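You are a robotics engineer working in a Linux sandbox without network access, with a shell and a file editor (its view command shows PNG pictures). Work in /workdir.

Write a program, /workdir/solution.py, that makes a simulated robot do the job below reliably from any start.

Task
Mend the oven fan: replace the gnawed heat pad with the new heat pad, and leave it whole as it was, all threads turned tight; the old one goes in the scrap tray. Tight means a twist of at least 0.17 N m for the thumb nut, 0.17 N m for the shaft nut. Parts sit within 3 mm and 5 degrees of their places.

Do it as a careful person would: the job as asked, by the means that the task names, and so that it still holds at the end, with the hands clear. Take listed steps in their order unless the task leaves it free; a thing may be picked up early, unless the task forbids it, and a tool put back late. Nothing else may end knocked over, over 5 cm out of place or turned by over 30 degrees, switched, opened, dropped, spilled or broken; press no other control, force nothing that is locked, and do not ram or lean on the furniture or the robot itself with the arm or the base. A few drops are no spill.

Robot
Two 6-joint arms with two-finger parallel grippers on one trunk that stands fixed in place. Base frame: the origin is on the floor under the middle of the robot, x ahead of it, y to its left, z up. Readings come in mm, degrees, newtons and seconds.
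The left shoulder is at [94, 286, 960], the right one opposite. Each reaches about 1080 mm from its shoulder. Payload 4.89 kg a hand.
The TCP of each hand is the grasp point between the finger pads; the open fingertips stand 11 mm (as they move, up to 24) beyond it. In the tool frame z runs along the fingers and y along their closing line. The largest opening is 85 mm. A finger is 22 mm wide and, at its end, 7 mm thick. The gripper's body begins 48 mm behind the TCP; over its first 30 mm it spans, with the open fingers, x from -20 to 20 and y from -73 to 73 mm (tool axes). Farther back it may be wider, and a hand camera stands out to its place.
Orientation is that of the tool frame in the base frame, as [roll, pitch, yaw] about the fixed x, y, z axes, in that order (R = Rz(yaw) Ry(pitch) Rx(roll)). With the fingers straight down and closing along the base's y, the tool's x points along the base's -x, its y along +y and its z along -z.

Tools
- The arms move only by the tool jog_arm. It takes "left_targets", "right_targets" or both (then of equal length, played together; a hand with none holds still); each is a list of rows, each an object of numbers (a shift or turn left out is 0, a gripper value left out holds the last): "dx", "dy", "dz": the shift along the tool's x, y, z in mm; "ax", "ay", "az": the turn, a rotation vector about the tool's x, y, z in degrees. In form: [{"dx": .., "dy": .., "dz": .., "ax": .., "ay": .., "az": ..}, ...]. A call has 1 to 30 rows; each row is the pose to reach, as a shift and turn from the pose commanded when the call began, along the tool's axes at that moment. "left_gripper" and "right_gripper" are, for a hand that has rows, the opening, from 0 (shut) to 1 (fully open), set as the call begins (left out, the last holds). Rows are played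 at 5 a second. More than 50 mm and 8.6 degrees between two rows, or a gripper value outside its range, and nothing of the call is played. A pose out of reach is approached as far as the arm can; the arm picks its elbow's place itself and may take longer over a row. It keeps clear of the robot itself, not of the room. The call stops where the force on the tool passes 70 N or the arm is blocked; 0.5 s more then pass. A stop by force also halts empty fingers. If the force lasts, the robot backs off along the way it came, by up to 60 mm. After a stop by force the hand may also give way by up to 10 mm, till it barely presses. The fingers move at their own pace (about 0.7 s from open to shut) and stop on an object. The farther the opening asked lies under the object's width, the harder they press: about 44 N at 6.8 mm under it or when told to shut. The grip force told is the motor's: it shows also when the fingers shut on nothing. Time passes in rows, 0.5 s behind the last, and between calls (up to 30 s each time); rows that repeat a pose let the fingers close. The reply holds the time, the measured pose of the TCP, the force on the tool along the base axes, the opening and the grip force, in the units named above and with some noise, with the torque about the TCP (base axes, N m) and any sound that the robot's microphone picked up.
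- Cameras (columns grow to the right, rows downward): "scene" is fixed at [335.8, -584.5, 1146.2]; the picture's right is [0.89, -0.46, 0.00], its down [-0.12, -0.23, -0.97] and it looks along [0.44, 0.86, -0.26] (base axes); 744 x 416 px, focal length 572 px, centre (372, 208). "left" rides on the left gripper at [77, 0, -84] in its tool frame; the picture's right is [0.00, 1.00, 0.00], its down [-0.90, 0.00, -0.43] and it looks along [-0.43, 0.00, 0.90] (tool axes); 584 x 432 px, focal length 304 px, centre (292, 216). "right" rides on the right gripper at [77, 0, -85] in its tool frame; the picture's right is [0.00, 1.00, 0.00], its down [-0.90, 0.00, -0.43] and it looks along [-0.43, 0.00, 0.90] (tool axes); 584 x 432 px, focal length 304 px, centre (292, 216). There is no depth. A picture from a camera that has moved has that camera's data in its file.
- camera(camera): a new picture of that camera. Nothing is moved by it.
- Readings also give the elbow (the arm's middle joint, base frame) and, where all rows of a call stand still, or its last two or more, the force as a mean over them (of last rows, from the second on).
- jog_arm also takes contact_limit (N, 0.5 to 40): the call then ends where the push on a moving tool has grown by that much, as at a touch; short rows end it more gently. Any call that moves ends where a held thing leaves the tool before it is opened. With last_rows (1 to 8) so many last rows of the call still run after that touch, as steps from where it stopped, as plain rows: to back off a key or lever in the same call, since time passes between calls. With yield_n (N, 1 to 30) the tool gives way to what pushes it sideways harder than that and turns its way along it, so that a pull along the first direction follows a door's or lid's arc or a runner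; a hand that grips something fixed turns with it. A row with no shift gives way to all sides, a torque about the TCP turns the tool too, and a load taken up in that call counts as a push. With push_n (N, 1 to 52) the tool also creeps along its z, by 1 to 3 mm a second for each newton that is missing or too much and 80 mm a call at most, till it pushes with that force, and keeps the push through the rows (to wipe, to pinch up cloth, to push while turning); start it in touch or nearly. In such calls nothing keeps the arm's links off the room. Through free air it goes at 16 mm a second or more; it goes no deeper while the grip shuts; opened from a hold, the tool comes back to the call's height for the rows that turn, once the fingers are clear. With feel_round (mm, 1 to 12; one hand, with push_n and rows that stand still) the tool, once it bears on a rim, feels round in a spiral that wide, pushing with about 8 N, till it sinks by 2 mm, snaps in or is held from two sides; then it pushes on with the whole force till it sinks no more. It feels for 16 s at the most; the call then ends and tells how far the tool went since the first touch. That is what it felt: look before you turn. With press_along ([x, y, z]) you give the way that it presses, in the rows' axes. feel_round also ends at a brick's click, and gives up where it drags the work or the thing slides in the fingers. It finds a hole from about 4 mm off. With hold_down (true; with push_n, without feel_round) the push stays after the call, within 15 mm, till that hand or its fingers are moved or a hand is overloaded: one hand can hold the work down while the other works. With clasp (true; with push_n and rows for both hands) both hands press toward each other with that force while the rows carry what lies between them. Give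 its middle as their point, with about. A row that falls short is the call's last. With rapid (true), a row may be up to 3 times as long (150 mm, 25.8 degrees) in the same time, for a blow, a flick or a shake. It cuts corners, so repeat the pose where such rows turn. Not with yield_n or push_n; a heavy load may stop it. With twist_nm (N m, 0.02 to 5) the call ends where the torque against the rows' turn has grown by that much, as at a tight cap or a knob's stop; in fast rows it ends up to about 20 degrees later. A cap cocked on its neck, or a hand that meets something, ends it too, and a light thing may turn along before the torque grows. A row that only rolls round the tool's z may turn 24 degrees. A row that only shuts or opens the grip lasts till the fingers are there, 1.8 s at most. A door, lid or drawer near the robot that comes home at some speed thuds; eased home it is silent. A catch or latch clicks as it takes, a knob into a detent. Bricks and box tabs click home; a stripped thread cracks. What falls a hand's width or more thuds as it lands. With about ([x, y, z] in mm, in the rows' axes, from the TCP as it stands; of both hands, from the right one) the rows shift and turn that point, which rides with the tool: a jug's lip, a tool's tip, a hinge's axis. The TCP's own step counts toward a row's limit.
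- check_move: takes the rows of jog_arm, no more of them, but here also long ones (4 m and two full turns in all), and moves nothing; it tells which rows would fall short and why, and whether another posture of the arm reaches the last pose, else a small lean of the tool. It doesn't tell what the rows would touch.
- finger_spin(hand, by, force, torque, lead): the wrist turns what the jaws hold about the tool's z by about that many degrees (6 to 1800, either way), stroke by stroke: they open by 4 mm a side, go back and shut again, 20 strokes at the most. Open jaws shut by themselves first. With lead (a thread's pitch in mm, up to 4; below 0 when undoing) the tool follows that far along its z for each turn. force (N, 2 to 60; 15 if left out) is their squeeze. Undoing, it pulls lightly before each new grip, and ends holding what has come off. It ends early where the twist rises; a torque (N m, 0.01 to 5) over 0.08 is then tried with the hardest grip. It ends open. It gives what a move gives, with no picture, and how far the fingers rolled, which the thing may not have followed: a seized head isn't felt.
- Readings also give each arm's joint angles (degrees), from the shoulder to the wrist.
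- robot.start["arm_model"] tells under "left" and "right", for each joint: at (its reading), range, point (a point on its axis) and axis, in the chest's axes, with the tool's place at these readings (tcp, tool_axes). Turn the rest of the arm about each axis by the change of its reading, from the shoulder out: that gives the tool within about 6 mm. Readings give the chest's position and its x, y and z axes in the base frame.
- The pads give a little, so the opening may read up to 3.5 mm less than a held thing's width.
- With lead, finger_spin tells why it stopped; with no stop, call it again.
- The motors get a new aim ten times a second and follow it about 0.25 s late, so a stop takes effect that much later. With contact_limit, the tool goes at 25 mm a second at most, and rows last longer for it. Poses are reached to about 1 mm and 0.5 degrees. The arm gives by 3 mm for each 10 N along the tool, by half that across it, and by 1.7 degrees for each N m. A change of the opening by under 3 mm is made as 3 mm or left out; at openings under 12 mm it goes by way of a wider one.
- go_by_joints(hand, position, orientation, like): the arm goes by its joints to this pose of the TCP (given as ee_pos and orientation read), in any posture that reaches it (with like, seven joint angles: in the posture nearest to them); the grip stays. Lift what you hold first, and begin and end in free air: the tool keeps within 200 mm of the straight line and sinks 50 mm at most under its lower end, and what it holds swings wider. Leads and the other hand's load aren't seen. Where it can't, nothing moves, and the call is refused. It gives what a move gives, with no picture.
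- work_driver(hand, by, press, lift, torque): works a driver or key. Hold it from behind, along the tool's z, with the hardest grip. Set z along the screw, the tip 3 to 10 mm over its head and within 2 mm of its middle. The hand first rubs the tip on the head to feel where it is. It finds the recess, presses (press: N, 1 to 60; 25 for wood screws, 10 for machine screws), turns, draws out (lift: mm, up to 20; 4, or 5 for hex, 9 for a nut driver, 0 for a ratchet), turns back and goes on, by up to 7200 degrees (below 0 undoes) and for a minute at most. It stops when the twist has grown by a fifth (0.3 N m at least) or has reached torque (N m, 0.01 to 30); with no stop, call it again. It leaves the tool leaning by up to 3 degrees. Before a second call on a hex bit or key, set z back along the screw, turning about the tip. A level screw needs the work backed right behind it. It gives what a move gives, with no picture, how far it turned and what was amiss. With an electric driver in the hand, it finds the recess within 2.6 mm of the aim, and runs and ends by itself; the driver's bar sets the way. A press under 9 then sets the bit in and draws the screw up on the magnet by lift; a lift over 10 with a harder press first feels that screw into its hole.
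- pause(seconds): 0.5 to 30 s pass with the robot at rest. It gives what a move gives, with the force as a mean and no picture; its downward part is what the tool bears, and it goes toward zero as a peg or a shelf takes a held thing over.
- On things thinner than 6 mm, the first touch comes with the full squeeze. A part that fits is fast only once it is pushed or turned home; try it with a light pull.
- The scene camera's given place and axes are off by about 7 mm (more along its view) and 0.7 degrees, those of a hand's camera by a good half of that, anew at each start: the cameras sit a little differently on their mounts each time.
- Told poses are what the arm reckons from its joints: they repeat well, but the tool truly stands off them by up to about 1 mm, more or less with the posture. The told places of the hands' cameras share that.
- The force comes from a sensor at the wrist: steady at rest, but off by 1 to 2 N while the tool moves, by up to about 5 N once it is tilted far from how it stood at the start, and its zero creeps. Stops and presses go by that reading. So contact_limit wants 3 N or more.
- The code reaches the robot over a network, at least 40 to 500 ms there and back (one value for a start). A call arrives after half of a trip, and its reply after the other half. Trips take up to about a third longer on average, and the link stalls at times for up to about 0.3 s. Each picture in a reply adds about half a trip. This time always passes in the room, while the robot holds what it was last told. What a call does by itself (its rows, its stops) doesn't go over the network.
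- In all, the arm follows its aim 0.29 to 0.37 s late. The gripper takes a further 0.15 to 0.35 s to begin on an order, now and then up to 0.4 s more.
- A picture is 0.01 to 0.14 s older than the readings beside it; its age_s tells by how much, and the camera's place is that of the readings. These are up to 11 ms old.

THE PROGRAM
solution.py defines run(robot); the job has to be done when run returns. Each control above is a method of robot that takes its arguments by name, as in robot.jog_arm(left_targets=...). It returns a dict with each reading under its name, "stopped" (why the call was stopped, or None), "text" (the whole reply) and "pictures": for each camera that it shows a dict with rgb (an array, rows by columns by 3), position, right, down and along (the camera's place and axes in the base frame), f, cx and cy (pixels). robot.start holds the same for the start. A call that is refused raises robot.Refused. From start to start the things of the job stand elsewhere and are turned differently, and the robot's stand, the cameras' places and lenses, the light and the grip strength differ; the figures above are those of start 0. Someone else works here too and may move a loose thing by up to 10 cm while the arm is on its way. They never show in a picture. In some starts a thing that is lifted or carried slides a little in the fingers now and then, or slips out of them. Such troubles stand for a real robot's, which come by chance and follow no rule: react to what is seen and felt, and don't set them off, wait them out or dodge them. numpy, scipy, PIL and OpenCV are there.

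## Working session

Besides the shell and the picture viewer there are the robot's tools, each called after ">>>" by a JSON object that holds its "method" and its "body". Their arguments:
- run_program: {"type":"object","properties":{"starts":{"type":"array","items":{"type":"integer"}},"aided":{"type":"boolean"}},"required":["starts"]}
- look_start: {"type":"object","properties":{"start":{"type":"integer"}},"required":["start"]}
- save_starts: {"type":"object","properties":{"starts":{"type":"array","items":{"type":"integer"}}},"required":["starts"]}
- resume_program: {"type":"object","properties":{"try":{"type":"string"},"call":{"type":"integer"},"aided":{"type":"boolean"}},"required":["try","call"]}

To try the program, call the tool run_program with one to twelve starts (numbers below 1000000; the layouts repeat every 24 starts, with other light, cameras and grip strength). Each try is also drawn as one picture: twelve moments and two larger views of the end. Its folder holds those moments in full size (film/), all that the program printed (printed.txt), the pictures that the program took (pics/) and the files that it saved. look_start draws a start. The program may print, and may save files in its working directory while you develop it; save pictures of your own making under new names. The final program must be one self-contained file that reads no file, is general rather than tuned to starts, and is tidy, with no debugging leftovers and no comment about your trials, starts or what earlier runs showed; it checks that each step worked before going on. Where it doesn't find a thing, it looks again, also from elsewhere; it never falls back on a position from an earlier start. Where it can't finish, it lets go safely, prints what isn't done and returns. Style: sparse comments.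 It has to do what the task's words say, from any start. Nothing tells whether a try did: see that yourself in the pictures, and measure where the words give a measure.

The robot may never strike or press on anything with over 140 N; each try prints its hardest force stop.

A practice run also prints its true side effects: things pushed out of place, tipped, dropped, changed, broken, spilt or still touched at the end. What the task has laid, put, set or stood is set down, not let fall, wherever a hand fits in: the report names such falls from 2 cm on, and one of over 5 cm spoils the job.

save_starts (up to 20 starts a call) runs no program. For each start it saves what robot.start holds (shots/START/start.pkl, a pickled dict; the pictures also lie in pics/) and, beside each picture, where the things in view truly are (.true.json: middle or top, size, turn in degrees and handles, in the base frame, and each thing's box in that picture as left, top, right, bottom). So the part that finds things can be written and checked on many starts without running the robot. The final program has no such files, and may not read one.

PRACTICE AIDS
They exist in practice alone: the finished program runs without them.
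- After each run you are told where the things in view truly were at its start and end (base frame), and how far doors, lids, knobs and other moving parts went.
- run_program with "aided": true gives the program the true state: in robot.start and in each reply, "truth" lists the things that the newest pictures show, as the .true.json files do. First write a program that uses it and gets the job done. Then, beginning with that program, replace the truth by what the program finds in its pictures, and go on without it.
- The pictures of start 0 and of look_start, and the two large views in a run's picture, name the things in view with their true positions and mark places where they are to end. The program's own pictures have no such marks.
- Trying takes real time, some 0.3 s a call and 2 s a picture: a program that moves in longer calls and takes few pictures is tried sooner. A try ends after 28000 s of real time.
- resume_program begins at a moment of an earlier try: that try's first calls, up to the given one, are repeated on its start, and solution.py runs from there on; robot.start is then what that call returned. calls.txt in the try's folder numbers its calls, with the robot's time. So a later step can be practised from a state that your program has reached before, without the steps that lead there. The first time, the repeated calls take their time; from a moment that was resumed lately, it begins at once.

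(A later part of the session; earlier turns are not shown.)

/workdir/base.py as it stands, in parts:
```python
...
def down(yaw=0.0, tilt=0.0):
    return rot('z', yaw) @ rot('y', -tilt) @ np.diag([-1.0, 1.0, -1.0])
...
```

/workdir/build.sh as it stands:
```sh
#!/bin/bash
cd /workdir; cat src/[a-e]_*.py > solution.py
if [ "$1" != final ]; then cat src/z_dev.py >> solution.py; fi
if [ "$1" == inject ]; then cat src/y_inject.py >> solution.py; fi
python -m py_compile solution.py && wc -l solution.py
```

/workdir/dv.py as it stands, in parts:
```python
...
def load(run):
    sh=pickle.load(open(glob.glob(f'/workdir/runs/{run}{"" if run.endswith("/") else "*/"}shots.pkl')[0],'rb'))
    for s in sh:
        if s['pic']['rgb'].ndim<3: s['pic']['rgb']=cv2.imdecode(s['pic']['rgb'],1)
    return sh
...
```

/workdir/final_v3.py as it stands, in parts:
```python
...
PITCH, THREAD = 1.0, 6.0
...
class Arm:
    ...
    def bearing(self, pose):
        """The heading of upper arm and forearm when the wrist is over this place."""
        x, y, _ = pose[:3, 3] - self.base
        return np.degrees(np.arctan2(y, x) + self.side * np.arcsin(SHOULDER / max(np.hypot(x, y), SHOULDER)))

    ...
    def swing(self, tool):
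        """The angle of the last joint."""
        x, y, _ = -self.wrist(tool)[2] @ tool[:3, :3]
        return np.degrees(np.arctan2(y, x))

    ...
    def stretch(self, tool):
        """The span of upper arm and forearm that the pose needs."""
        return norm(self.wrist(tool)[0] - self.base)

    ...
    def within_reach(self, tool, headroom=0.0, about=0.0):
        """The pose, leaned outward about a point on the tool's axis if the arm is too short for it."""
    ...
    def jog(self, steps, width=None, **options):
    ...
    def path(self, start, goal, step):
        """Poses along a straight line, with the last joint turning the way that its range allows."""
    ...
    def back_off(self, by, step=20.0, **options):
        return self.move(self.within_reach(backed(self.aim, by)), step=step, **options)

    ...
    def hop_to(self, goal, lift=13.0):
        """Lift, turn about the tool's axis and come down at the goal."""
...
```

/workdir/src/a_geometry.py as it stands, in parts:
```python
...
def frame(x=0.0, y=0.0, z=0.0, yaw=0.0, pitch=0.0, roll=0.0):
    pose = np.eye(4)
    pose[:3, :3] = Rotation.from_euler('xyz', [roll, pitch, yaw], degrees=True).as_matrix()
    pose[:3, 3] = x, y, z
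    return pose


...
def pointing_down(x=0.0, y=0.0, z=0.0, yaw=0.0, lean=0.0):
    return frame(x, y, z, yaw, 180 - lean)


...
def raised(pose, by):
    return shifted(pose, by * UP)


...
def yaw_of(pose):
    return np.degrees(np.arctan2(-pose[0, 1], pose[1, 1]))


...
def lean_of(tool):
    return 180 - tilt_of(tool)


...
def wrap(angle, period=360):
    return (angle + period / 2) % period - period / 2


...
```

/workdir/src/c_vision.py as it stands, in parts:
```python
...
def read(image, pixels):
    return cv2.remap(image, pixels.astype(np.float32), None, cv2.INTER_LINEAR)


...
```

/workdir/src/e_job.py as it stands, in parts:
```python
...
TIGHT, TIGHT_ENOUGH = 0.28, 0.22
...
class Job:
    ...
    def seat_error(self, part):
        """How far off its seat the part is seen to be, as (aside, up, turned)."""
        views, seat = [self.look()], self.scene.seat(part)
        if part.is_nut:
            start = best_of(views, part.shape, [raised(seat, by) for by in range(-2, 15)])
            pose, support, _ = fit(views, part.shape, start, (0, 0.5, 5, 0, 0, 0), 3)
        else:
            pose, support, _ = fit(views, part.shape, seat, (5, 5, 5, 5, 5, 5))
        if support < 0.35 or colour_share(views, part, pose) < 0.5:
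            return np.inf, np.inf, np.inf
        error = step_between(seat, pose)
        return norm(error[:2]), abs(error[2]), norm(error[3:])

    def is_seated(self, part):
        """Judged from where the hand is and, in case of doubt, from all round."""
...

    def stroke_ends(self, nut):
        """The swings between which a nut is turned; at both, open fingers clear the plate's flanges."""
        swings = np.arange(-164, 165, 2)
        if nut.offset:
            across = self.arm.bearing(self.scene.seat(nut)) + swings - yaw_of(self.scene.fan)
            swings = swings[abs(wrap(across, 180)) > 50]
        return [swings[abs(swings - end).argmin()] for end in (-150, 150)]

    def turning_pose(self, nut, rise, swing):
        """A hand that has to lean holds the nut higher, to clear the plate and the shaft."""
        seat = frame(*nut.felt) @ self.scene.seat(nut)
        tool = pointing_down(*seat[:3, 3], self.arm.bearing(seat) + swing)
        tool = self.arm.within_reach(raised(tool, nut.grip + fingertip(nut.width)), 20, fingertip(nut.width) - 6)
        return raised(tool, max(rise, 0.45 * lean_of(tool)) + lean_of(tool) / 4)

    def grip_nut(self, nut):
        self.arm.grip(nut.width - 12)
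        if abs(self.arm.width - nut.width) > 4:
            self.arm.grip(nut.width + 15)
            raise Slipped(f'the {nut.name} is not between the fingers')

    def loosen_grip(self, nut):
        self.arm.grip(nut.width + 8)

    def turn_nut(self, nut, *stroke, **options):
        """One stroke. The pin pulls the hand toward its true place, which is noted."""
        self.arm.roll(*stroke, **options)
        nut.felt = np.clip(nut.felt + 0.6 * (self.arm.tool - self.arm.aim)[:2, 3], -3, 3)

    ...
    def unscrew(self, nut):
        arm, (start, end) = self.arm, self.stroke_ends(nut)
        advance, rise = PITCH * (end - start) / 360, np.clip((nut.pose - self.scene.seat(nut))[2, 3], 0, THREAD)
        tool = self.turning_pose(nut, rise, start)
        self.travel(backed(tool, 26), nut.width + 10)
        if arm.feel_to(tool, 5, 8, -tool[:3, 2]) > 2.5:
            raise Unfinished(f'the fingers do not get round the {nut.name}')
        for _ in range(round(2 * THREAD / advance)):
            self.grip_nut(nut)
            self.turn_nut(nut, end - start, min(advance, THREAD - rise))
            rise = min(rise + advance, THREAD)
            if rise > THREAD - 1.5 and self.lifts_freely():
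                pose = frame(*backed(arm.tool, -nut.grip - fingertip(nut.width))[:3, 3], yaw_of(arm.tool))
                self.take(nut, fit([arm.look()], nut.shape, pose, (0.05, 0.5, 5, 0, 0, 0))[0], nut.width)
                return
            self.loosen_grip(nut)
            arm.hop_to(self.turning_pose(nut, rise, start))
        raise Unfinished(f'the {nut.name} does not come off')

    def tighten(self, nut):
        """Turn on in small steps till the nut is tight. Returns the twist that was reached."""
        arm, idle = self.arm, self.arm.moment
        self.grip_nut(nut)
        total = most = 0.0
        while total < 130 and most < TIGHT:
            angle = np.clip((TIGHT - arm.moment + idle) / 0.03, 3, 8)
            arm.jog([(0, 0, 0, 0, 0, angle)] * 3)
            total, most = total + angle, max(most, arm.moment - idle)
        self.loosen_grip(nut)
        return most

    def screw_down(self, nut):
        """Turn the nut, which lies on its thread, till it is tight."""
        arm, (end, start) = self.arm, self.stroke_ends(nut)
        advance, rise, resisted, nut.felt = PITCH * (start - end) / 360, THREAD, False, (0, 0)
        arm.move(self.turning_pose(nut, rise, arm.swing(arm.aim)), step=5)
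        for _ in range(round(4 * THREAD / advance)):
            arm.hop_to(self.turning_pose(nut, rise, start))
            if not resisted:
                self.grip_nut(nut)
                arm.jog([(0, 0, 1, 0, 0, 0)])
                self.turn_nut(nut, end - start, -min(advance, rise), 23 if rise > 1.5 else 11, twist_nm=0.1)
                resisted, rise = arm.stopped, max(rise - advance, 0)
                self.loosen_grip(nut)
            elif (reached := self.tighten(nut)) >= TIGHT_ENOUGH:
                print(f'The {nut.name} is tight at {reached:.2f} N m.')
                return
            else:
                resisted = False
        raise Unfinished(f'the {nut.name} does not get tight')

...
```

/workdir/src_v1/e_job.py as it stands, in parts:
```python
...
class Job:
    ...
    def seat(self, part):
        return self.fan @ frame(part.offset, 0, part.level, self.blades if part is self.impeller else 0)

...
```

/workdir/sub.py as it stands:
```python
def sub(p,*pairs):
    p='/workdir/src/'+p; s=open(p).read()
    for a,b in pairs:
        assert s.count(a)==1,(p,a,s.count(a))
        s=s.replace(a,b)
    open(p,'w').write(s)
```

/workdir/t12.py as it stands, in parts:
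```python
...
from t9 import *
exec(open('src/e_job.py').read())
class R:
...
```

```bash
cd /workdir && sed -n 1,114p src/b_parts.py; sed -n 50,110p src/d_scene.py
```

```text
# The hand

FULL_OPENING = 85.0
MAX_LEAN = 76.0


def fingertip(width):
    """How far the fingertips stand beyond the TCP."""
    return np.sqrt(57.15 ** 2 - (width / 2 - 5.3) ** 2) - 32.6


def finger_hulls(width):
    inner, tip = width / 2, fingertip(width)
    pads = [(11, inner + y, tip + z) for y in (0, 8) for z in (0, -38)]
    backs = [(9, inner + 7, tip - 3), (9, inner + 13, tip - 6), (13, inner + 7, tip - 42), (13, inner + 20, tip - 42)]
    links = [(19, inner + 1, tip - 42), (14, inner + 20, tip - 38), (14, inner + 36, tip - 54),
             (20, 0, -72), (20, 73, -70)]
    return [np.array([(sx * x, sy * y, z) for x, y, z in corners for sx in (-1, 1)])
            for corners in (pads, backs, links) for sy in (-1, 1)]


@cache
def hand_balls(width):
    """The fingers, the body, the camera and the wrist as balls (x, y, z, radius) in the tool's frame."""
    points = np.vstack([np.linspace(a, b, 5) for hull in finger_hulls(width) for a, b in combinations(hull, 2)])
    points = points[np.unique((points / (7, 7, 11)).round(), axis=0, return_index=True)[1]]
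    points = np.vstack([points, *finger_hulls(width)])
    return np.vstack([dots(points),
                      [(x, y, -54, 6) for x in (-14, 14) for y in np.linspace(-67, 67, 11)],
                      [(x, y, -78, 14) for x in (50, 70, 90) for y in (-16, 0, 16)],
                      np.c_[at_height(circle(34)[::8], -92), np.full(12, 14)],
                      [(0, 0, -135, 52), (0, 0, -185, 55), (0, 0, -242, 62)]])


def dots(points):
    return np.c_[points, np.zeros(len(points))]


def placed(pose, balls):
    return np.c_[apply(pose, balls[:, :3]), balls[:, 3]]


def underside(balls):
    return (balls[:, 2] - balls[:, 3]).min()


def attitude(shape, tool, width):
    """How a shape can be stood at height 0 by a tool at this pose in its frame: as upright as the hand allows."""
    hand, turn = placed(tool, hand_balls(round(width))), turn_between(tool[:3, 2], -UP)
    for share in np.linspace(0, 1, int(norm(turn) / 4) + 2):
        pose = shape.standing(twist(np.r_[0, 0, 0, share * turn]), 0)
        if lean_of(pose @ tool) < MAX_LEAN and underside(placed(pose, hand)) > 1.2:
            return pose
    return None


@dataclass
class Grasp:
    tool: np.ndarray                # in the part's frame
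    width: float
    opening: float
    lined_up: np.ndarray = None     # the same, once a part pinched askew has swung into line


# The parts, each with its origin in the middle of its underside

STUD = 52.0
STUD_TOP, SHAFT_TOP = 99.0, 140.0
PITCH, THREAD = 1.0, 6.0


def bores(middle, outer, z):
    return [(circle(outer, -STUD), z), (circle(middle), z), (circle(outer, STUD), z)]


PAD = Shape([(rectangle(135.8, 53.9), 0, 12.8)], bores(6.9, 4.45, 12.8))
PLATE = Shape([(rectangle(147.6, 55.8), 0, 2.8)] + [(rectangle(55.6, 1.8, y=y), 2.8, 15.8) for y in (-27, 27)],
              bores(6.55, 4.25, 2.8) + bores(6.55, 4.25, 0))
THUMB_NUT = Shape([(circle(12.3), 4.3, 13.5), (circle(7), 0, 4.3)], [(circle(3.6), 13.6), (circle(3.6), 0)])
IMPELLER = Shape([(circle(63.6), 0, 1.2), (circle(13.3), 1.2, 18)]
                 + [(rectangle(25, 1, x=50.6, yaw=a), 1.2, 14.6) for a in range(0, 360, 45)],
                 [(circle(3.6), 18)])
SHAFT_NUT = Shape([(circle(12.7), 0.5, 17.2)])
TRAY = Shape([(rectangle(178, 118), 0, 25)])
TRAY_WALLS = Shape([(rectangle(178, 118), 0, 3)] + [(rectangle(178, 4, y=y), 0, 25) for y in (-57, 57)]
                   + [(rectangle(4, 118, x=x), 0, 25) for x in (-87, 87)])
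ROTOR = IMPELLER.under(SHAFT_NUT, z=18)
CLAMP = PLATE.under(THUMB_NUT, -STUD, 3).under(THUMB_NUT, STUD, 3)
COIL = Shape([(rectangle(34, 32, y=45), 0, 58)])
BRACKET = Shape([(rectangle(162, 44), 65, 69.5), (rectangle(58, 60), 0, 46), (rectangle(30, 30), 46, 65),
                 (circle(3.5), 69.5, SHAFT_TOP), *COIL.prisms]
                + [prism for side in (-1, 1) for prism in ((circle(3, side * STUD), 69.5, STUD_TOP),
                                                           (rectangle(6, 44, x=side * 78), 0, 65),
                                                           (rectangle(18, 22, x=side * 89), 0, 8))])

# Bounds on log(G/R), log(G/B) and log brightness, all taken relative to the bench top.
COLOURS = {
    'bench': ((-0.055, -0.07, -1.3), (0.1, 0.12, 0.3)),
    'white': ((-0.22, -0.3, 0.1), (0.05, 0.03, 2)),
    'light': ((-0.2, -0.25, -0.45), (-0.06, 0.04, 2)),
    'grey': ((-0.2, -0.25, -1.1), (-0.06, 0.0, 0.4)),
    'black': ((-0.25, -0.2, -3), (-0.06, 0.08, -0.42)),
    'brass': ((-0.55, 0.36, -1.5), (-0.15, 1.2, 2)),
    'brown': ((-0.5, 0.03, -1.6), (-0.17, 0.38, 0.1)),
    'red': ((-1.5, -0.2, -2), (-0.55, 0.2, 0.3)),
}
METALS = ('light', 'grey', 'brass')

# How far a fit may shift a shape along, and turn it about, three level axes.
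ROUND = (30, 30, 0, 0, 0, 0)
FLAT = (30, 30, 0, 0, 0, 30)
LEVEL = (30, 30, 30, 0, 0, 30)
    def floor_at(self, part, pose):
        return self.bench + 4 * (part is not self.tray and self.is_in_tray(pose[:3, 3]))

    def stands_on_bench(self, part):
        return tilt_of(part.pose) < 0.1 and part.pose[2, 3] < self.bench + 3

    def obstacles(self, but=None):
        return [(BRACKET, self.fan)] + [(TRAY_WALLS if part is self.tray else part.shape, part.pose)
                                        for part in self.parts if part.pose is not None and part is not but]

    def gaps(self, balls, but=None):
        """How far each ball is from the known things, up to 25 mm."""
        gaps = np.full(len(balls), 25.0)
        for shape, pose in self.obstacles(but):
            local = apply(inverse(pose), balls[:, :3])
            near = (abs(local) < abs(shape.corners).max(0) + 25 + balls[:, 3:]).all(1)
            gaps[near] = np.minimum(gaps[near], shape.distance(local[near]) - balls[near, 3])
        return gaps

    def leeway(self, points):
        """How far the points are from the sides and the back of the known bench top."""
        before = np.maximum((points - self.fan[:3, 3]) @ self.front - 50, 0)
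        return on_plan(self.inland, points - np.outer(before, self.front))

    def gap(self, balls, but=None):
        """How clear the balls are. What lies beside or behind the known bench top counts as a steep bank."""
        banks = 0.45 * (balls[:, 2] - self.bench) + 0.9 * np.maximum(self.leeway(balls[:, :3]), -130) - balls[:, 3] / 2
        gaps = self.gaps(balls, but)
        return min(banks.min(), gaps.min() - 0.3 * np.sum(gaps < 0))

    def collides(self, part, pose):
        """Whether the part would lie deep in a known thing."""
        points = np.vstack([part.shape.rim * (scale, scale, 0.5) for scale in (0.95, 0.6)]) + part.shape.middle
        return part is not self.tray and self.gaps(dots(apply(pose, points)), part).min() < -3

    def taken(self, margin):
        """The cells under the things whose places are known."""
        plan = np.zeros(self.bare.shape, np.uint8)
        for shape, pose in self.obstacles():
            fill(plan, to_cells(apply(pose, shape.corners)), 1, margin / CELL)
        return plan > 0

    def chart(self, view, under_things=False):
        """Note where the picture shows the bench to be bare, and so how far its top goes."""
        seen = np.prod([view.beside(shape.hulls, pose) for shape, pose in self.obstacles()
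                        if pose is self.fan or pose[2, 3] > self.bench + 50], axis=0)
        bare = view.plan(seen * cv2.medianBlur(view.coloured('bench'), 3), self.bench) > 0.5
        rows, columns = np.indices(bare.shape)
        column, row = to_cells(view.camera[:3, 3])
        near = np.hypot(rows - row, columns - column) * CELL < 1.5 * (view.camera[2, 3] - self.bench)
        self.bare = np.where(near & (view.plan(seen, self.bench) > 0.99), bare, self.bare | bare)
        self.top |= tidied(self.bare, 5, 5) | (under_things and self.taken(10))
        self.inland = depth_in(tidied(self.top, 1, 15))
        self.outline = PLAN_CORNER + CELL * np.argwhere(abs(self.inland - 20) < CELL)[::4, ::-1]

    def level_guesses(self, view, part):
        guesses = [raised(guess, self.floor_at(part, guess) - self.bench) for guess in view.spot(part, self.bench)]
        covered = any(other.fitted and not other.offset and other.level >= part.level
                      for other in self.parts if other is not part)
        return guesses if covered else guesses + [raised(self.seat(part), THREAD * part.is_nut)]
```

```bash
cd /workdir && cat > t35.py <<'E'
import glob,re,numpy as np
out=[]
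for d in sorted(glob.glob('runs/*/moves.txt'))[-110:]:
    run=d.split('/')[1]
    try: log=open(d.replace('moves','log')).read()
    except: continue
    marks=[(int(m.group(1)),m.group(2)) for m in re.finditer(r'#(\d+)\s+(screw_down .*|seat_error)',log)]
    L={}
    for l in open(d):
        m=re.match(r'\s*\S+ #(\d+) jog_arm n=\d+ \[(.*?)\] (\{.*?\}) \[(.*?)\] \[(.*?)\] \[(.*?)\] \[(.*?)\] (\S+)(.*)',l)
        if m: L[int(m.group(1))]=(np.array(m.group(2).split(),float),m.group(3),eval(m.group(5)),float(m.group(8)),m.group(9),eval(m.group(7)))
    for (a,n),(b,_) in zip(marks,marks[1:]):
        if not n.startswith('screw'): continue
        tot=0;first=None;stops=0;tt=0;mx=0
        for i in range(a+1,b):
            if i in L and i-1 in L and L[i][3]<28 and L[i][0][5]>0.5 and abs(L[i][0][:2]).max()<0.01:
                t=(L[i-1][2][2]-L[i][2][2]+10)%360-10
                tot+=t
                if 'twist' not in L[i][1]: tt+=t; mx=max(mx,L[i][5][2])
                if 'torque grew' in L[i][4]:
                    stops+=1; first=first or tot
        out.append((run,n,round(first or 0),round(tot),stops,round(tt),mx))
for o in out[-12:]: print(o)
for k in('thumb','shaft'):
    a=np.array([o[2:] for o in out if k in o[1]])
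    print(k,len(a)); print(np.percentile(a,[0,2,10,50,90,98,100],axis=0).round(2))
print([o for o in out if o[4]>1][-30:])
E
python t35.py
```

```text
('036_start42', 'screw_down thumb nut-52', 2135, 2170, 1, 34, 0.32)
('036_start42', 'screw_down thumb nut+52', 2136, 2176, 1, 40, 0.41)
('036_start42', 'screw_down shaft nut', 2156, 2180, 1, 25, 0.33)
('044_start480010', 'screw_down thumb nut+52', 2142, 2168, 1, 26, 0.29)
('046_start480010', 'screw_down thumb nut+52', 2145, 2159, 1, 14, 0.25)
('047_start480010', 'screw_down thumb nut+52', 2148, 2164, 1, 16, 0.31)
('055_start480003', 'screw_down thumb nut-52', 2154, 2165, 1, 11, 0.33)
('055_start480003', 'screw_down thumb nut+52', 768, 2158, 7, 863, 0.31)
('055_start480003', 'screw_down shaft nut', 2157, 2164, 1, 7, 0.34)
('055_start480027', 'screw_down thumb nut-52', 2162, 2184, 1, 22, 0.33)
('055_start480027', 'screw_down thumb nut+52', 435, 2190, 6, 687, 0.38)
('055_start480027', 'screw_down shaft nut', 2158, 2165, 1, 7, 0.35)
thumb 92
[[9.00000e+00 9.00000e+00 1.00000e+00 0.00000e+00 0.00000e+00]
 [7.08060e+02 2.13892e+03 1.00000e+00 3.82000e+00 2.70000e-01]
 [2.13220e+03 2.14800e+03 1.00000e+00 6.00000e+00 2.90000e-01]
 [2.14500e+03 2.16500e+03 1.00000e+00 1.70000e+01 3.30000e-01]
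 [2.15880e+03 2.18580e+03 1.00000e+00 4.00000e+01 3.90000e-01]
 [2.17342e+03 2.20754e+03 5.18000e+00 5.73840e+02 4.20000e-01]
 [2.22300e+03 2.24000e+03 7.00000e+00 8.63000e+02 4.60000e-01]]
shaft 43
[[2.15400e+03 2.16300e+03 1.00000e+00 7.00000e+00 2.40000e-01]
 [2.15400e+03 2.16300e+03 1.00000e+00 7.00000e+00 2.70000e-01]
 [2.15500e+03 2.16400e+03 1.00000e+00 7.00000e+00 2.80000e-01]
 [2.15700e+03 2.17400e+03 1.00000e+00 1.60000e+01 3.30000e-01]
 [2.15880e+03 2.19560e+03 1.00000e+00 3.70000e+01 4.30000e-01]
 [2.16000e+03 2.19848e+03 1.00000e+00 4.24800e+01 4.60000e-01]
 [2.16000e+03 2.20100e+03 1.00000e+00 4.50000e+01 4.60000e-01]]
[('027_start51', 'screw_down thumb nut+52', 931, 2140, 4, 442, 0.33), ('030_start27', 'screw_down thumb nut+52', 928, 2180, 5, 549, 0.39), ('055_start480003', 'screw_down thumb nut+52', 768, 2158, 7, 863, 0.31), ('055_start480027', 'screw_down thumb nut+52', 435, 2190, 6, 687, 0.38)]
```

```bash
cd /workdir && cp -r src src_bak_ctx9 && cat > e1.py <<'E'
from sub import sub
sub('e_job.py',
('''    def stroke_ends(self, nut):
        """The swings between which a nut is turned; at both, open fingers clear the plate's flanges."""
        swings = np.arange(-164, 165, 2)
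        if nut.offset:
            across = self.arm.bearing(self.scene.seat(nut)) + swings - yaw_of(self.scene.fan)
            swings = swings[abs(wrap(across, 180)) > 50]
        return [swings[abs(swings - end).argmin()] for end in (-150, 150)]

    def turning_pose(self, nut, rise, swing):
        """A hand that has to lean holds the nut higher, to clear the plate and the shaft."""
''','''    def free_swing(self, nut):
        """The swing at which the fingers close across the plate, far from its flanges and from the shaft."""
        return wrap(yaw_of(self.scene.fan) - self.arm.bearing(self.scene.seat(nut)), 180)

    def stroke_ends(self, nut):
        """Swings at which open fingers clear the flanges. A leaning hand keeps its knuckles short of the shaft."""
        free, swings = self.free_swing(nut), np.arange(-164, 165, 2)
        if nut.offset:
            if lean_of(self.turning_pose(nut, 0, free)) > 0.2:
                return free - 55, free + 55
            swings = swings[abs(wrap(swings - free, 180)) > 50]
        return [swings[abs(swings - end).argmin()] for end in (-150, 150)]

    def turning_pose(self, nut, rise, swing):
        """A hand that has to lean holds the nut higher, to clear the plate."""
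'''),
('''raised(tool, max(rise, 0.45 * lean_of(tool)) + lean_of(tool) / 4)''','''raised(tool, rise + lean_of(tool) / 4)'''),
('''        while total < 130 and most < TIGHT:''','''        while total < 60 and most < TIGHT:'''),
('''        """Turn the nut, which lies on its thread, till it is tight."""
''','''        """Turn the nut, which lies on its thread, till it is tight. Returns whether it has gone all the way down."""
'''),
('''            arm.hop_to(self.turning_pose(nut, rise, start))
            if not resisted:
                self.grip_nut(nut)
                arm.jog([(0, 0, 1, 0, 0, 0)])
                self.turn_nut(nut, end - start, -min(advance, rise), 23 if rise > 1.5 else 11, twist_nm=0.1)
                resisted, rise = arm.stopped, max(rise - advance, 0)
                self.loosen_grip(nut)
            elif (reached := self.tighten(nut)) >= TIGHT_ENOUGH:
                print(f'The {nut.name} is tight at {reached:.2f} N m.')
                return
            else:
                resisted = False
''','''            swing = self.free_swing(nut) + 10 if resisted else start
            arm.hop_to(self.turning_pose(nut, rise, swing))
            if not resisted:
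                self.grip_nut(nut)
                arm.jog([(0, 0, 1, 0, 0, 0)])
                self.turn_nut(nut, end - start, -min(advance, rise), 23 if rise > 1.5 else 11, twist_nm=0.1)
                resisted = arm.stopped
                self.loosen_grip(nut)
            elif (reached := self.tighten(nut)) >= TIGHT_ENOUGH:
                print(f'The {nut.name} {"is tight" if rise < 1 else "jams"} at {reached:.2f} N m.')
                nut.pose = raised(self.scene.seat(nut), rise)
                return rise < 1
            else:
                resisted = False
            rise = max(rise - PITCH * (swing - arm.swing(arm.tool)) / 360, 0)
'''),
('''        if part.is_nut:
            self.screw_down(part)
        self.arm.back_off(35 if part.is_nut else 45, 15)
        if self.is_seated(part):
''','''        down = not part.is_nut or self.screw_down(part)
        self.arm.back_off(35 if part.is_nut else 45, 15)
        if down and self.is_seated(part):
'''))
E
python e1.py && ./build.sh && grep -n "def wrap" -A4 src/a_geometry.py && grep -n "def lean_of" -A4 src/a_geometry.py; python - <<'E'
import sys; sys.path.insert(0,'/workdir')
import glob,json,numpy as np,importlib.util
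spec=importlib.util.spec_from_file_location('f','/workdir/final_v3.py'); f=importlib.util.module_from_spec(spec); spec.loader.exec_module(f)
import pickle
for s in range(24):
    try: st=pickle.load(open(f'/workdir/shots/{s}/start.pkl','rb'))
    except Exception as e: print(s,e); continue
    T=[t for p in glob.glob(f'/workdir/shots/{s}/pics/*.true.json') for t in (lambda j: j if isinstance(j,list) else j.get('things',j))(json.load(open(p)))]
    class R: start=st
    arms=[f.Arm(R,'left'),f.Arm(R,'right')]
    pl=[t for t in T if t['name']=='clamp plate'] 
    im=[t for t in T if 'impeller' in t['name']]
    if not pl: print(s,'no plate',im[:1]); continue
    c=np.array(pl[0]['centre'],float); yaw=pl[0]['yaw']
    arm=min(arms,key=lambda a:a.stretch(f.pointing_down(*c)))
    o=[]
    for x in(-52,0,52):
        p=f.frame(*c,yaw)@f.frame(x,0,-5+ (42 if x==0 else 0))
        t=arm.within_reach(f.raised(f.pointing_down(*p[:3,3],0),27),20,18)
        o.append((round(f.lean_of(t),1),round(arm.stretch(f.raised(f.pointing_down(*p[:3,3],0),47)))))
    print(s,arm.hand,c,yaw,o)
E
```

```text
1906 solution.py
97:def wrap(angle, period=360):
98-    return (angle + period / 2) % period - period / 2
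99-
100-
101-def ridge(heights):
89:def lean_of(tool):
90-    return 180 - tilt_of(tool)
91-
92-
93-def apart(a, b):
0 left [818. 247. 831.] -90.0 [(np.float64(0.0), 674), (np.float64(0.0), 694), (np.float64(0.0), 696)]
1 left [818. 297. 831.] -90.0 [(np.float64(0.0), 667), (np.float64(0.0), 685), (np.float64(0.0), 684)]
2 left [818. 297. 831.] -90.0 [(np.float64(0.0), 668), (np.float64(0.0), 685), (np.float64(0.0), 684)]
3 right [ 894. -121.  831.] -135.0 [(np.float64(6.0), 838), (np.float64(0.0), 800), (np.float64(0.0), 745)]
4 left [818. 347. 831.] -90.0 [(np.float64(0.0), 664), (np.float64(0.0), 679), (np.float64(0.0), 674)]
5 left [818. 347. 831.] -90.0 [(np.float64(0.0), 664), (np.float64(0.0), 679), (np.float64(0.0), 674)]
6 left [818. 247. 831.] -90.0 [(np.float64(0.0), 674), (np.float64(0.0), 694), (np.float64(0.0), 697)]
7 left [868. 347. 831.] -90.0 [(np.float64(0.0), 714), (np.float64(0.0), 727), (np.float64(0.0), 723)]
8 left [818. 297. 831.] -90.0 [(np.float64(0.0), 668), (np.float64(0.0), 685), (np.float64(0.0), 684)]
9 left [918. 347. 831.] -90.0 [(np.float64(0.0), 764), (np.float64(0.0), 776), (np.float64(0.0), 772)]
10 left [868. 297. 831.] -90.0 [(np.float64(0.0), 717), (np.float64(0.0), 733), (np.float64(0.0), 732)]
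11 left [818. 247. 831.] -90.0 [(np.float64(0.0), 674), (np.float64(0.0), 694), (np.float64(0.0), 697)]
12 left [868. 297. 831.] -90.0 [(np.float64(0.0), 717), (np.float64(0.0), 733), (np.float64(0.0), 732)]
13 left [868. 297. 831.] -90.0 [(np.float64(0.0), 717), (np.float64(0.0), 733), (np.float64(0.0), 733)]
14 left [818. 297. 831.] -90.0 [(np.float64(0.0), 668), (np.float64(0.0), 685), (np.float64(0.0), 684)]
15 left [818. 247. 831.] -90.0 [(np.float64(0.0), 674), (np.float64(0.0), 694), (np.float64(0.0), 697)]
16 left [818. 347. 831.] -90.0 [(np.float64(0.0), 664), (np.float64(0.0), 679), (np.float64(0.0), 674)]
17 left [818. 347. 831.] -90.0 [(np.float64(0.0), 664), (np.float64(0.0), 679), (np.float64(0.0), 674)]
18 left [868. 247. 831.] -90.0 [(np.float64(0.0), 723), (np.float64(0.0), 742), (np.float64(0.0), 744)]
19 left [918. 347. 831.] -90.0 [(np.float64(0.0), 763), (np.float64(0.0), 776), (np.float64(0.0), 772)]
20 left [818. 247. 831.] -90.0 [(np.float64(0.0), 674), (np.float64(0.0), 694), (np.float64(0.0), 696)]
21 left [818. 347. 831.] -90.0 [(np.float64(0.0), 664), (np.float64(0.0), 679), (np.float64(0.0), 674)]
22 left [818. 297. 831.] -90.0 [(np.float64(0.0), 668), (np.float64(0.0), 685), (np.float64(0.0), 684)]
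23 left [868. 297. 831.] -90.0 [(np.float64(0.0), 717), (np.float64(0.0), 733), (np.float64(0.0), 732)]
```

>>> {"method": "run_program", "body": {"starts": [480027,480003,27,51,123,9,0], "aided": true}}

```text
start 480027: the program ran to its end; ended at 1367 s after 617 calls; force stops 0; side effects: none; picture: runs/056_start480027/film.png
truly, at the start (base frame, mm): new heat pad middle [769.0, -121.0, 746.0], turned 39.0 degrees; clamp plate middle [894.0, -121.0, 831.0], turned -135.0 degrees; fan impeller middle [894.0, -121.0, 859.0], turned -135.0 degrees; thumb nut middle [858.0, -158.0, 833.0], turned -135.0 degrees; shaft nut middle [894.0, -121.0, 877.0], turned -135.0 degrees; gnawed heat pad middle [894.0, -121.0, 816.0], turned -135.0 degrees; scrap tray top [827.0, -271.0, 744.0], turned -163.0 degrees
truly, at the end (base frame, mm): new heat pad middle [895.0, -121.0, 816.0], turned 45.0 degrees; clamp plate middle [895.0, -121.0, 831.0], turned -135.0 degrees; fan impeller middle [895.0, -120.0, 859.0], turned -135.0 degrees; thumb nut middle [858.0, -158.0, 833.0], turned 85.0 degrees; shaft nut middle [894.0, -121.0, 877.0], turned 95.0 degrees; gnawed heat pad middle [827.0, -271.0, 750.0], turned -163.0 degrees; scrap tray top [827.0, -271.0, 744.0], turned -163.0 degrees; scrap tray middle [827.0, -271.0, 752.0], turned -163.0 degrees
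The thumb nut is tight at 0.35 N m.
The thumb nut is tight at 0.30 N m.
The shaft nut is tight at 0.29 N m.
The heat pad is replaced and the fan is whole again.

start 480003: the program ran to its end; ended at 1332 s after 617 calls; force stops 0; side effects: none; picture: runs/056_start480003/film.png
truly, at the start (base frame, mm): new heat pad middle [769.0, -121.0, 746.0], turned 39.0 degrees; clamp plate middle [894.0, -121.0, 831.0], turned -135.0 degrees; fan impeller middle [894.0, -121.0, 859.0], turned -135.0 degrees; thumb nut middle [858.0, -158.0, 833.0], turned -135.0 degrees; shaft nut middle [894.0, -121.0, 877.0], turned -135.0 degrees; gnawed heat pad middle [894.0, -121.0, 816.0], turned -135.0 degrees; scrap tray top [827.0, -271.0, 744.0], turned -163.0 degrees
truly, at the end (base frame, mm): new heat pad middle [895.0, -121.0, 816.0], turned 45.0 degrees; clamp plate middle [895.0, -121.0, 831.0], turned -135.0 degrees; fan impeller middle [894.0, -121.0, 859.0], turned -135.0 degrees; thumb nut middle [858.0, -158.0, 833.0], turned 59.0 degrees; shaft nut middle [894.0, -121.0, 877.0], turned 92.0 degrees; gnawed heat pad middle [829.0, -268.0, 750.0], turned -163.0 degrees; scrap tray top [827.0, -271.0, 744.0], turned -163.0 degrees; scrap tray middle [827.0, -271.0, 752.0], turned -163.0 degrees
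The thumb nut is tight at 0.42 N m.
The thumb nut is tight at 0.29 N m.
The shaft nut is tight at 0.33 N m.
The heat pad is replaced and the fan is whole again.

start 27: the program ran to its end; ended at 1357 s after 625 calls; force stops 0; side effects: none; picture: runs/056_start27/film.png
truly, at the start (base frame, mm): new heat pad middle [769.0, -121.0, 746.0], turned 39.0 degrees; clamp plate middle [894.0, -121.0, 831.0], turned -135.0 degrees; fan impeller middle [894.0, -121.0, 859.0], turned -135.0 degrees; thumb nut middle [858.0, -158.0, 833.0], turned -135.0 degrees; shaft nut middle [894.0, -121.0, 877.0], turned -135.0 degrees; gnawed heat pad middle [894.0, -121.0, 816.0], turned -135.0 degrees; scrap tray top [827.0, -271.0, 744.0], turned -163.0 degrees
truly, at the end (base frame, mm): new heat pad middle [894.0, -121.0, 816.0], turned 45.0 degrees; clamp plate middle [895.0, -121.0, 831.0], turned -135.0 degrees; fan impeller middle [894.0, -121.0, 859.0], turned -135.0 degrees; thumb nut middle [858.0, -158.0, 833.0], turned 85.0 degrees; shaft nut middle [894.0, -121.0, 877.0], turned 93.0 degrees; gnawed heat pad middle [829.0, -270.0, 750.0], turned -163.0 degrees; scrap tray top [827.0, -271.0, 744.0], turned -163.0 degrees; scrap tray middle [827.0, -271.0, 752.0], turned -163.0 degrees
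The thumb nut is tight at 0.33 N m.
The thumb nut is tight at 0.30 N m.
The shaft nut is tight at 0.40 N m.
The heat pad is replaced and the fan is whole again.

start 51: the program ran to its end; ended at 1204 s after 613 calls; force stops 0; side effects: none; picture: runs/056_start51/film.png
truly, at the start (base frame, mm): new heat pad middle [769.0, -121.0, 746.0], turned 39.0 degrees; clamp plate middle [894.0, -121.0, 831.0], turned -135.0 degrees; fan impeller middle [894.0, -121.0, 859.0], turned -135.0 degrees; thumb nut middle [858.0, -158.0, 833.0], turned -135.0 degrees; shaft nut middle [894.0, -121.0, 877.0], turned -135.0 degrees; gnawed heat pad middle [894.0, -121.0, 816.0], turned -135.0 degrees; scrap tray top [827.0, -271.0, 744.0], turned -163.0 degrees
truly, at the end (base frame, mm): new heat pad middle [895.0, -121.0, 816.0], turned 45.0 degrees; clamp plate middle [894.0, -121.0, 831.0], turned -135.0 degrees; fan impeller middle [895.0, -121.0, 859.0], turned -135.0 degrees; thumb nut middle [858.0, -158.0, 833.0], turned -115.0 degrees; shaft nut middle [894.0, -121.0, 877.0], turned 82.0 degrees; gnawed heat pad middle [826.0, -268.0, 750.0], turned -163.0 degrees; scrap tray top [827.0, -271.0, 744.0], turned -163.0 degrees; scrap tray middle [827.0, -271.0, 752.0], turned -163.0 degrees
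The thumb nut is tight at 0.31 N m.
The thumb nut is tight at 0.30 N m.
The shaft nut is tight at 0.33 N m.
The heat pad is replaced and the fan is whole again.

start 123: the program ran to its end; ended at 1314 s after 645 calls; force stops 0; side effects: none; picture: runs/056_start123/film.png
truly, at the start (base frame, mm): new heat pad middle [769.0, -121.0, 746.0], turned 39.0 degrees; clamp plate middle [894.0, -121.0, 831.0], turned -135.0 degrees; fan impeller middle [894.0, -121.0, 859.0], turned -135.0 degrees; thumb nut middle [858.0, -158.0, 833.0], turned -135.0 degrees; shaft nut middle [894.0, -121.0, 877.0], turned -135.0 degrees; gnawed heat pad middle [894.0, -121.0, 816.0], turned -135.0 degrees; scrap tray top [827.0, -271.0, 744.0], turned -163.0 degrees
truly, at the end (base frame, mm): new heat pad middle [895.0, -121.0, 816.0], turned 45.0 degrees; clamp plate middle [895.0, -122.0, 831.0], turned -135.0 degrees; fan impeller middle [894.0, -121.0, 859.0], turned -135.0 degrees; thumb nut middle [858.0, -158.0, 833.0], turned 85.0 degrees; shaft nut middle [894.0, -121.0, 877.0], turned 93.0 degrees; gnawed heat pad middle [826.0, -269.0, 750.0], turned -163.0 degrees; scrap tray top [827.0, -271.0, 744.0], turned -163.0 degrees; scrap tray middle [827.0, -271.0, 752.0], turned -163.0 degrees
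The thumb nut is tight at 0.41 N m.
The thumb nut is tight at 0.29 N m.
Trying again: the impeller slipped out of the fingers.
The shaft nut is tight at 0.29 N m.
The heat pad is replaced and the fan is whole again.

start 9: the program ran to its end; ended at 1061 s after 458 calls; force stops 0; side effects: none; picture: runs/056_start9/film.png
truly, at the start (base frame, mm): new heat pad middle [800.0, 72.0, 746.0], turned 68.0 degrees; clamp plate middle [918.0, 347.0, 831.0], turned -90.0 degrees; fan impeller middle [918.0, 347.0, 859.0], turned -90.0 degrees; thumb nut middle [918.0, 295.0, 833.0], turned -90.0 degrees; shaft nut middle [918.0, 347.0, 877.0], turned -90.0 degrees; gnawed heat pad middle [918.0, 347.0, 816.0], turned -90.0 degrees; scrap tray top [930.0, 77.0, 744.0], turned -93.0 degrees
truly, at the end (base frame, mm): new heat pad middle [919.0, 347.0, 816.0], turned 90.0 degrees; clamp plate middle [918.0, 348.0, 831.0], turned -90.0 degrees; fan impeller middle [918.0, 347.0, 859.0], turned -90.0 degrees; thumb nut middle [918.0, 295.0, 833.0], turned 78.0 degrees; shaft nut middle [918.0, 347.0, 877.0], turned 114.0 degrees; gnawed heat pad middle [927.0, 84.0, 750.0], turned -93.0 degrees; scrap tray top [930.0, 77.0, 744.0], turned -93.0 degrees; scrap tray middle [930.0, 77.0, 752.0], turned -93.0 degrees
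The thumb nut is tight at 0.29 N m.
The thumb nut is tight at 0.32 N m.
The shaft nut is tight at 0.36 N m.
The heat pad is replaced and the fan is whole again.

start 0: the program ran to its end; ended at 996 s after 462 calls; force stops 0; side effects: none; picture: runs/056_start0/film.png
truly, at the start (base frame, mm): new heat pad middle [715.0, 146.0, 746.0], turned 67.0 degrees; clamp plate middle [818.0, 247.0, 831.0], turned -90.0 degrees; fan impeller middle [818.0, 247.0, 859.0], turned -90.0 degrees; thumb nut middle [818.0, 299.0, 833.0], turned -90.0 degrees; thumb nut middle [818.0, 195.0, 833.0], turned -90.0 degrees; shaft nut middle [818.0, 247.0, 877.0], turned -90.0 degrees; gnawed heat pad middle [818.0, 247.0, 816.0], turned -90.0 degrees; scrap tray top [827.0, -40.0, 744.0], turned -90.0 degrees
truly, at the end (base frame, mm): new heat pad middle [818.0, 247.0, 816.0], turned 90.0 degrees; clamp plate middle [818.0, 246.0, 831.0], turned -90.0 degrees; fan impeller middle [818.0, 247.0, 859.0], turned -90.0 degrees; thumb nut middle [818.0, 299.0, 833.0], turned 19.0 degrees; thumb nut middle [818.0, 195.0, 833.0], turned 129.0 degrees; shaft nut middle [818.0, 247.0, 877.0], turned 124.0 degrees; gnawed heat pad middle [826.0, -42.0, 750.0], turned -90.0 degrees; scrap tray top [827.0, -40.0, 744.0], turned -90.0 degrees
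The thumb nut is tight at 0.37 N m.
The thumb nut is tight at 0.28 N m.
The shaft nut is tight at 0.33 N m.
The heat pad is replaced and the fan is whole again.
```

```bash
cd /workdir && sed -i 's/\[-110:\]/[-7:]/; s/out\[-12:\]/out/' t35.py && python t35.py; for r in runs/056_*; do echo $r; grep "seat_error thumb" $r/log.txt | cut -c1-220; done
```

```text
('056_start0', 'screw_down thumb nut-52', 2135, 2176, 1, 41, 0.37)
('056_start0', 'screw_down thumb nut+52', 2140, 2165, 1, 25, 0.28)
('056_start0', 'screw_down shaft nut', 2156, 2162, 1, 6, 0.33)
('056_start123', 'screw_down thumb nut-52', 2158, 2199, 1, 40, 0.46)
('056_start123', 'screw_down thumb nut+52', 2110, 2160, 1, 50, 0.32)
('056_start123', 'screw_down shaft nut', 2158, 2186, 1, 28, 0.33)
('056_start27', 'screw_down thumb nut-52', 2163, 2170, 1, 7, 0.37)
('056_start27', 'screw_down thumb nut+52', 2111, 2131, 1, 20, 0.34)
('056_start27', 'screw_down shaft nut', 2161, 2191, 1, 30, 0.45)
('056_start480003', 'screw_down thumb nut-52', 2148, 2170, 1, 23, 0.42)
('056_start480003', 'screw_down thumb nut+52', 2105, 2119, 1, 14, 0.27)
('056_start480003', 'screw_down shaft nut', 2156, 2187, 1, 31, 0.36)
('056_start480027', 'screw_down thumb nut-52', 2164, 2203, 1, 39, 0.38)
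('056_start480027', 'screw_down thumb nut+52', 2096, 2113, 1, 17, 0.35)
('056_start480027', 'screw_down shaft nut', 2162, 2187, 1, 26, 0.32)
('056_start51', 'screw_down thumb nut-52', 2130, 2151, 1, 22, 0.32)
('056_start51', 'screw_down thumb nut+52', 2105, 2156, 1, 51, 0.32)
('056_start51', 'screw_down shaft nut', 2159, 2166, 1, 7, 0.36)
('056_start9', 'screw_down thumb nut-52', 2143, 2152, 1, 9, 0.29)
('056_start9', 'screw_down thumb nut+52', 2135, 2158, 1, 23, 0.33)
('056_start9', 'screw_down shaft nut', 2157, 2174, 1, 18, 0.37)
thumb 14
[[2.09600e+03 2.11300e+03 1.00000e+00 7.00000e+00 2.70000e-01]
 [2.09834e+03 2.11456e+03 1.00000e+00 7.52000e+00 2.70000e-01]
 [2.10500e+03 2.12260e+03 1.00000e+00 1.05000e+01 2.80000e-01]
 [2.13500e+03 2.15900e+03 1.00000e+00 2.30000e+01 3.40000e-01]
 [2.16150e+03 2.19210e+03 1.00000e+00 4.73000e+01 4.10000e-01]
 [2.16374e+03 2.20196e+03 1.00000e+00 5.07400e+01 4.50000e-01]
 [2.16400e+03 2.20300e+03 1.00000e+00 5.10000e+01 4.60000e-01]]
shaft 7
[[2.15600e+03 2.16200e+03 1.00000e+00 6.00000e+00 3.20000e-01]
 [2.15600e+03 2.16248e+03 1.00000e+00 6.12000e+00 3.20000e-01]
 [2.15600e+03 2.16440e+03 1.00000e+00 6.60000e+00 3.30000e-01]
 [2.15800e+03 2.18600e+03 1.00000e+00 2.60000e+01 3.60000e-01]
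 [2.16140e+03 2.18860e+03 1.00000e+00 3.04000e+01 4.00000e-01]
 [2.16188e+03 2.19052e+03 1.00000e+00 3.08800e+01 4.40000e-01]
 [2.16200e+03 2.19100e+03 1.00000e+00 3.10000e+01 4.50000e-01]]
[]
runs/056_start0
  693.4 #321    seat_error thumb nut-52 -> (0.06 0.13 0.00) T[742.0, 358.0, 747.0] y8.0 t0 z[740.0, 754.0] T[818.0, 195.0, 833.0] y129.0 t0 z[826.0, 840.0]
  828.8 #384    seat_error thumb nut+52 -> (0.21 0.86 0.00) T[818.0, 299.0, 833.0] y19.0 t0 z[826.0, 840.0] T[818.0, 195.0, 833.0] y129.0 t0 z[826.0, 840.0]
runs/056_start123
  828.1 #406    seat_error thumb nut-52 -> (0.24 0.59 0.00) T[858.0, -158.0, 833.0] y85.0 t0 z[826.0, 840.0]
 1070.5 #537    seat_error thumb nut+52 -> (0.15 0.22 0.00) T[931.0, -84.0, 833.0] y-61.0 t0 z[826.0, 840.0] T[858.0, -158.0, 833.0] y85.0 t0 z[826.0, 840.0]
runs/056_start27
  913.4 #415    seat_error thumb nut-52 -> (0.16 0.66 0.00) T[963.0, -190.0, 747.0] y-27.0 t0 z[740.0, 754.0] T[858.0, -158.0, 833.0] y84.0 t0 z[826.0, 840.0]
 1168.4 #541    seat_error thumb nut+52 -> (0.13 0.82 0.00) T[931.0, -84.0, 833.0] y-57.0 t0 z[826.0, 840.0] T[858.0, -158.0, 833.0] y85.0 t0 z[826.0, 840.0]
runs/056_start480003
  890.4 #405    seat_error thumb nut-52 -> (0.10 0.48 0.00) T[962.0, -190.0, 747.0] y-27.0 t0 z[740.0, 754.0] T[858.0, -158.0, 833.0] y59.0 t0 z[826.0, 840.0]
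 1131.0 #528    seat_error thumb nut+52 -> (0.32 0.47 0.00) T[931.0, -84.0, 833.0] y-54.0 t0 z[826.0, 840.0] T[858.0, -158.0, 833.0] y59.0 t0 z[826.0, 840.0]
runs/056_start480027
  922.0 #411    seat_error thumb nut-52 -> (0.02 0.82 0.00) T[962.0, -189.0, 747.0] y-28.0 t0 z[740.0, 754.0] T[858.0, -158.0, 833.0] y85.0 t0 z[826.0, 840.0]
 1174.1 #535    seat_error thumb nut+52 -> (0.29 0.37 0.00) T[931.0, -84.0, 833.0] y-72.0 t0 z[826.0, 840.0] T[858.0, -158.0, 833.0] y85.0 t0 z[826.0, 840.0]
runs/056_start51
  797.6 #398    seat_error thumb nut-52 -> (0.19 0.02 0.00) T[964.0, -189.0, 747.0] y-28.0 t0 z[740.0, 754.0] T[858.0, -158.0, 833.0] y-115.0 t0 z[826.0, 840.0]
 1027.0 #528    seat_error thumb nut+52 -> (0.27 0.60 0.00) T[931.0, -84.0, 833.0] y-61.0 t0 z[826.0, 840.0] T[858.0, -158.0, 833.0] y-115.0 t0 z[826.0, 840.0]
runs/056_start9
  733.8 #315    seat_error thumb nut-52 -> (0.02 0.41 0.00) T[948.0, 579.0, 747.0] y149.0 t0 z[740.0, 754.0] T[918.0, 295.0, 833.0] y78.0 t0 z[826.0, 840.0]
  876.5 #377    seat_error thumb nut+52 -> (0.01 0.63 0.00) T[918.0, 399.0, 833.0] y146.0 t0 z[826.0, 840.0] T[918.0, 295.0, 833.0] y78.0 t0 z[826.0, 840.0]
```

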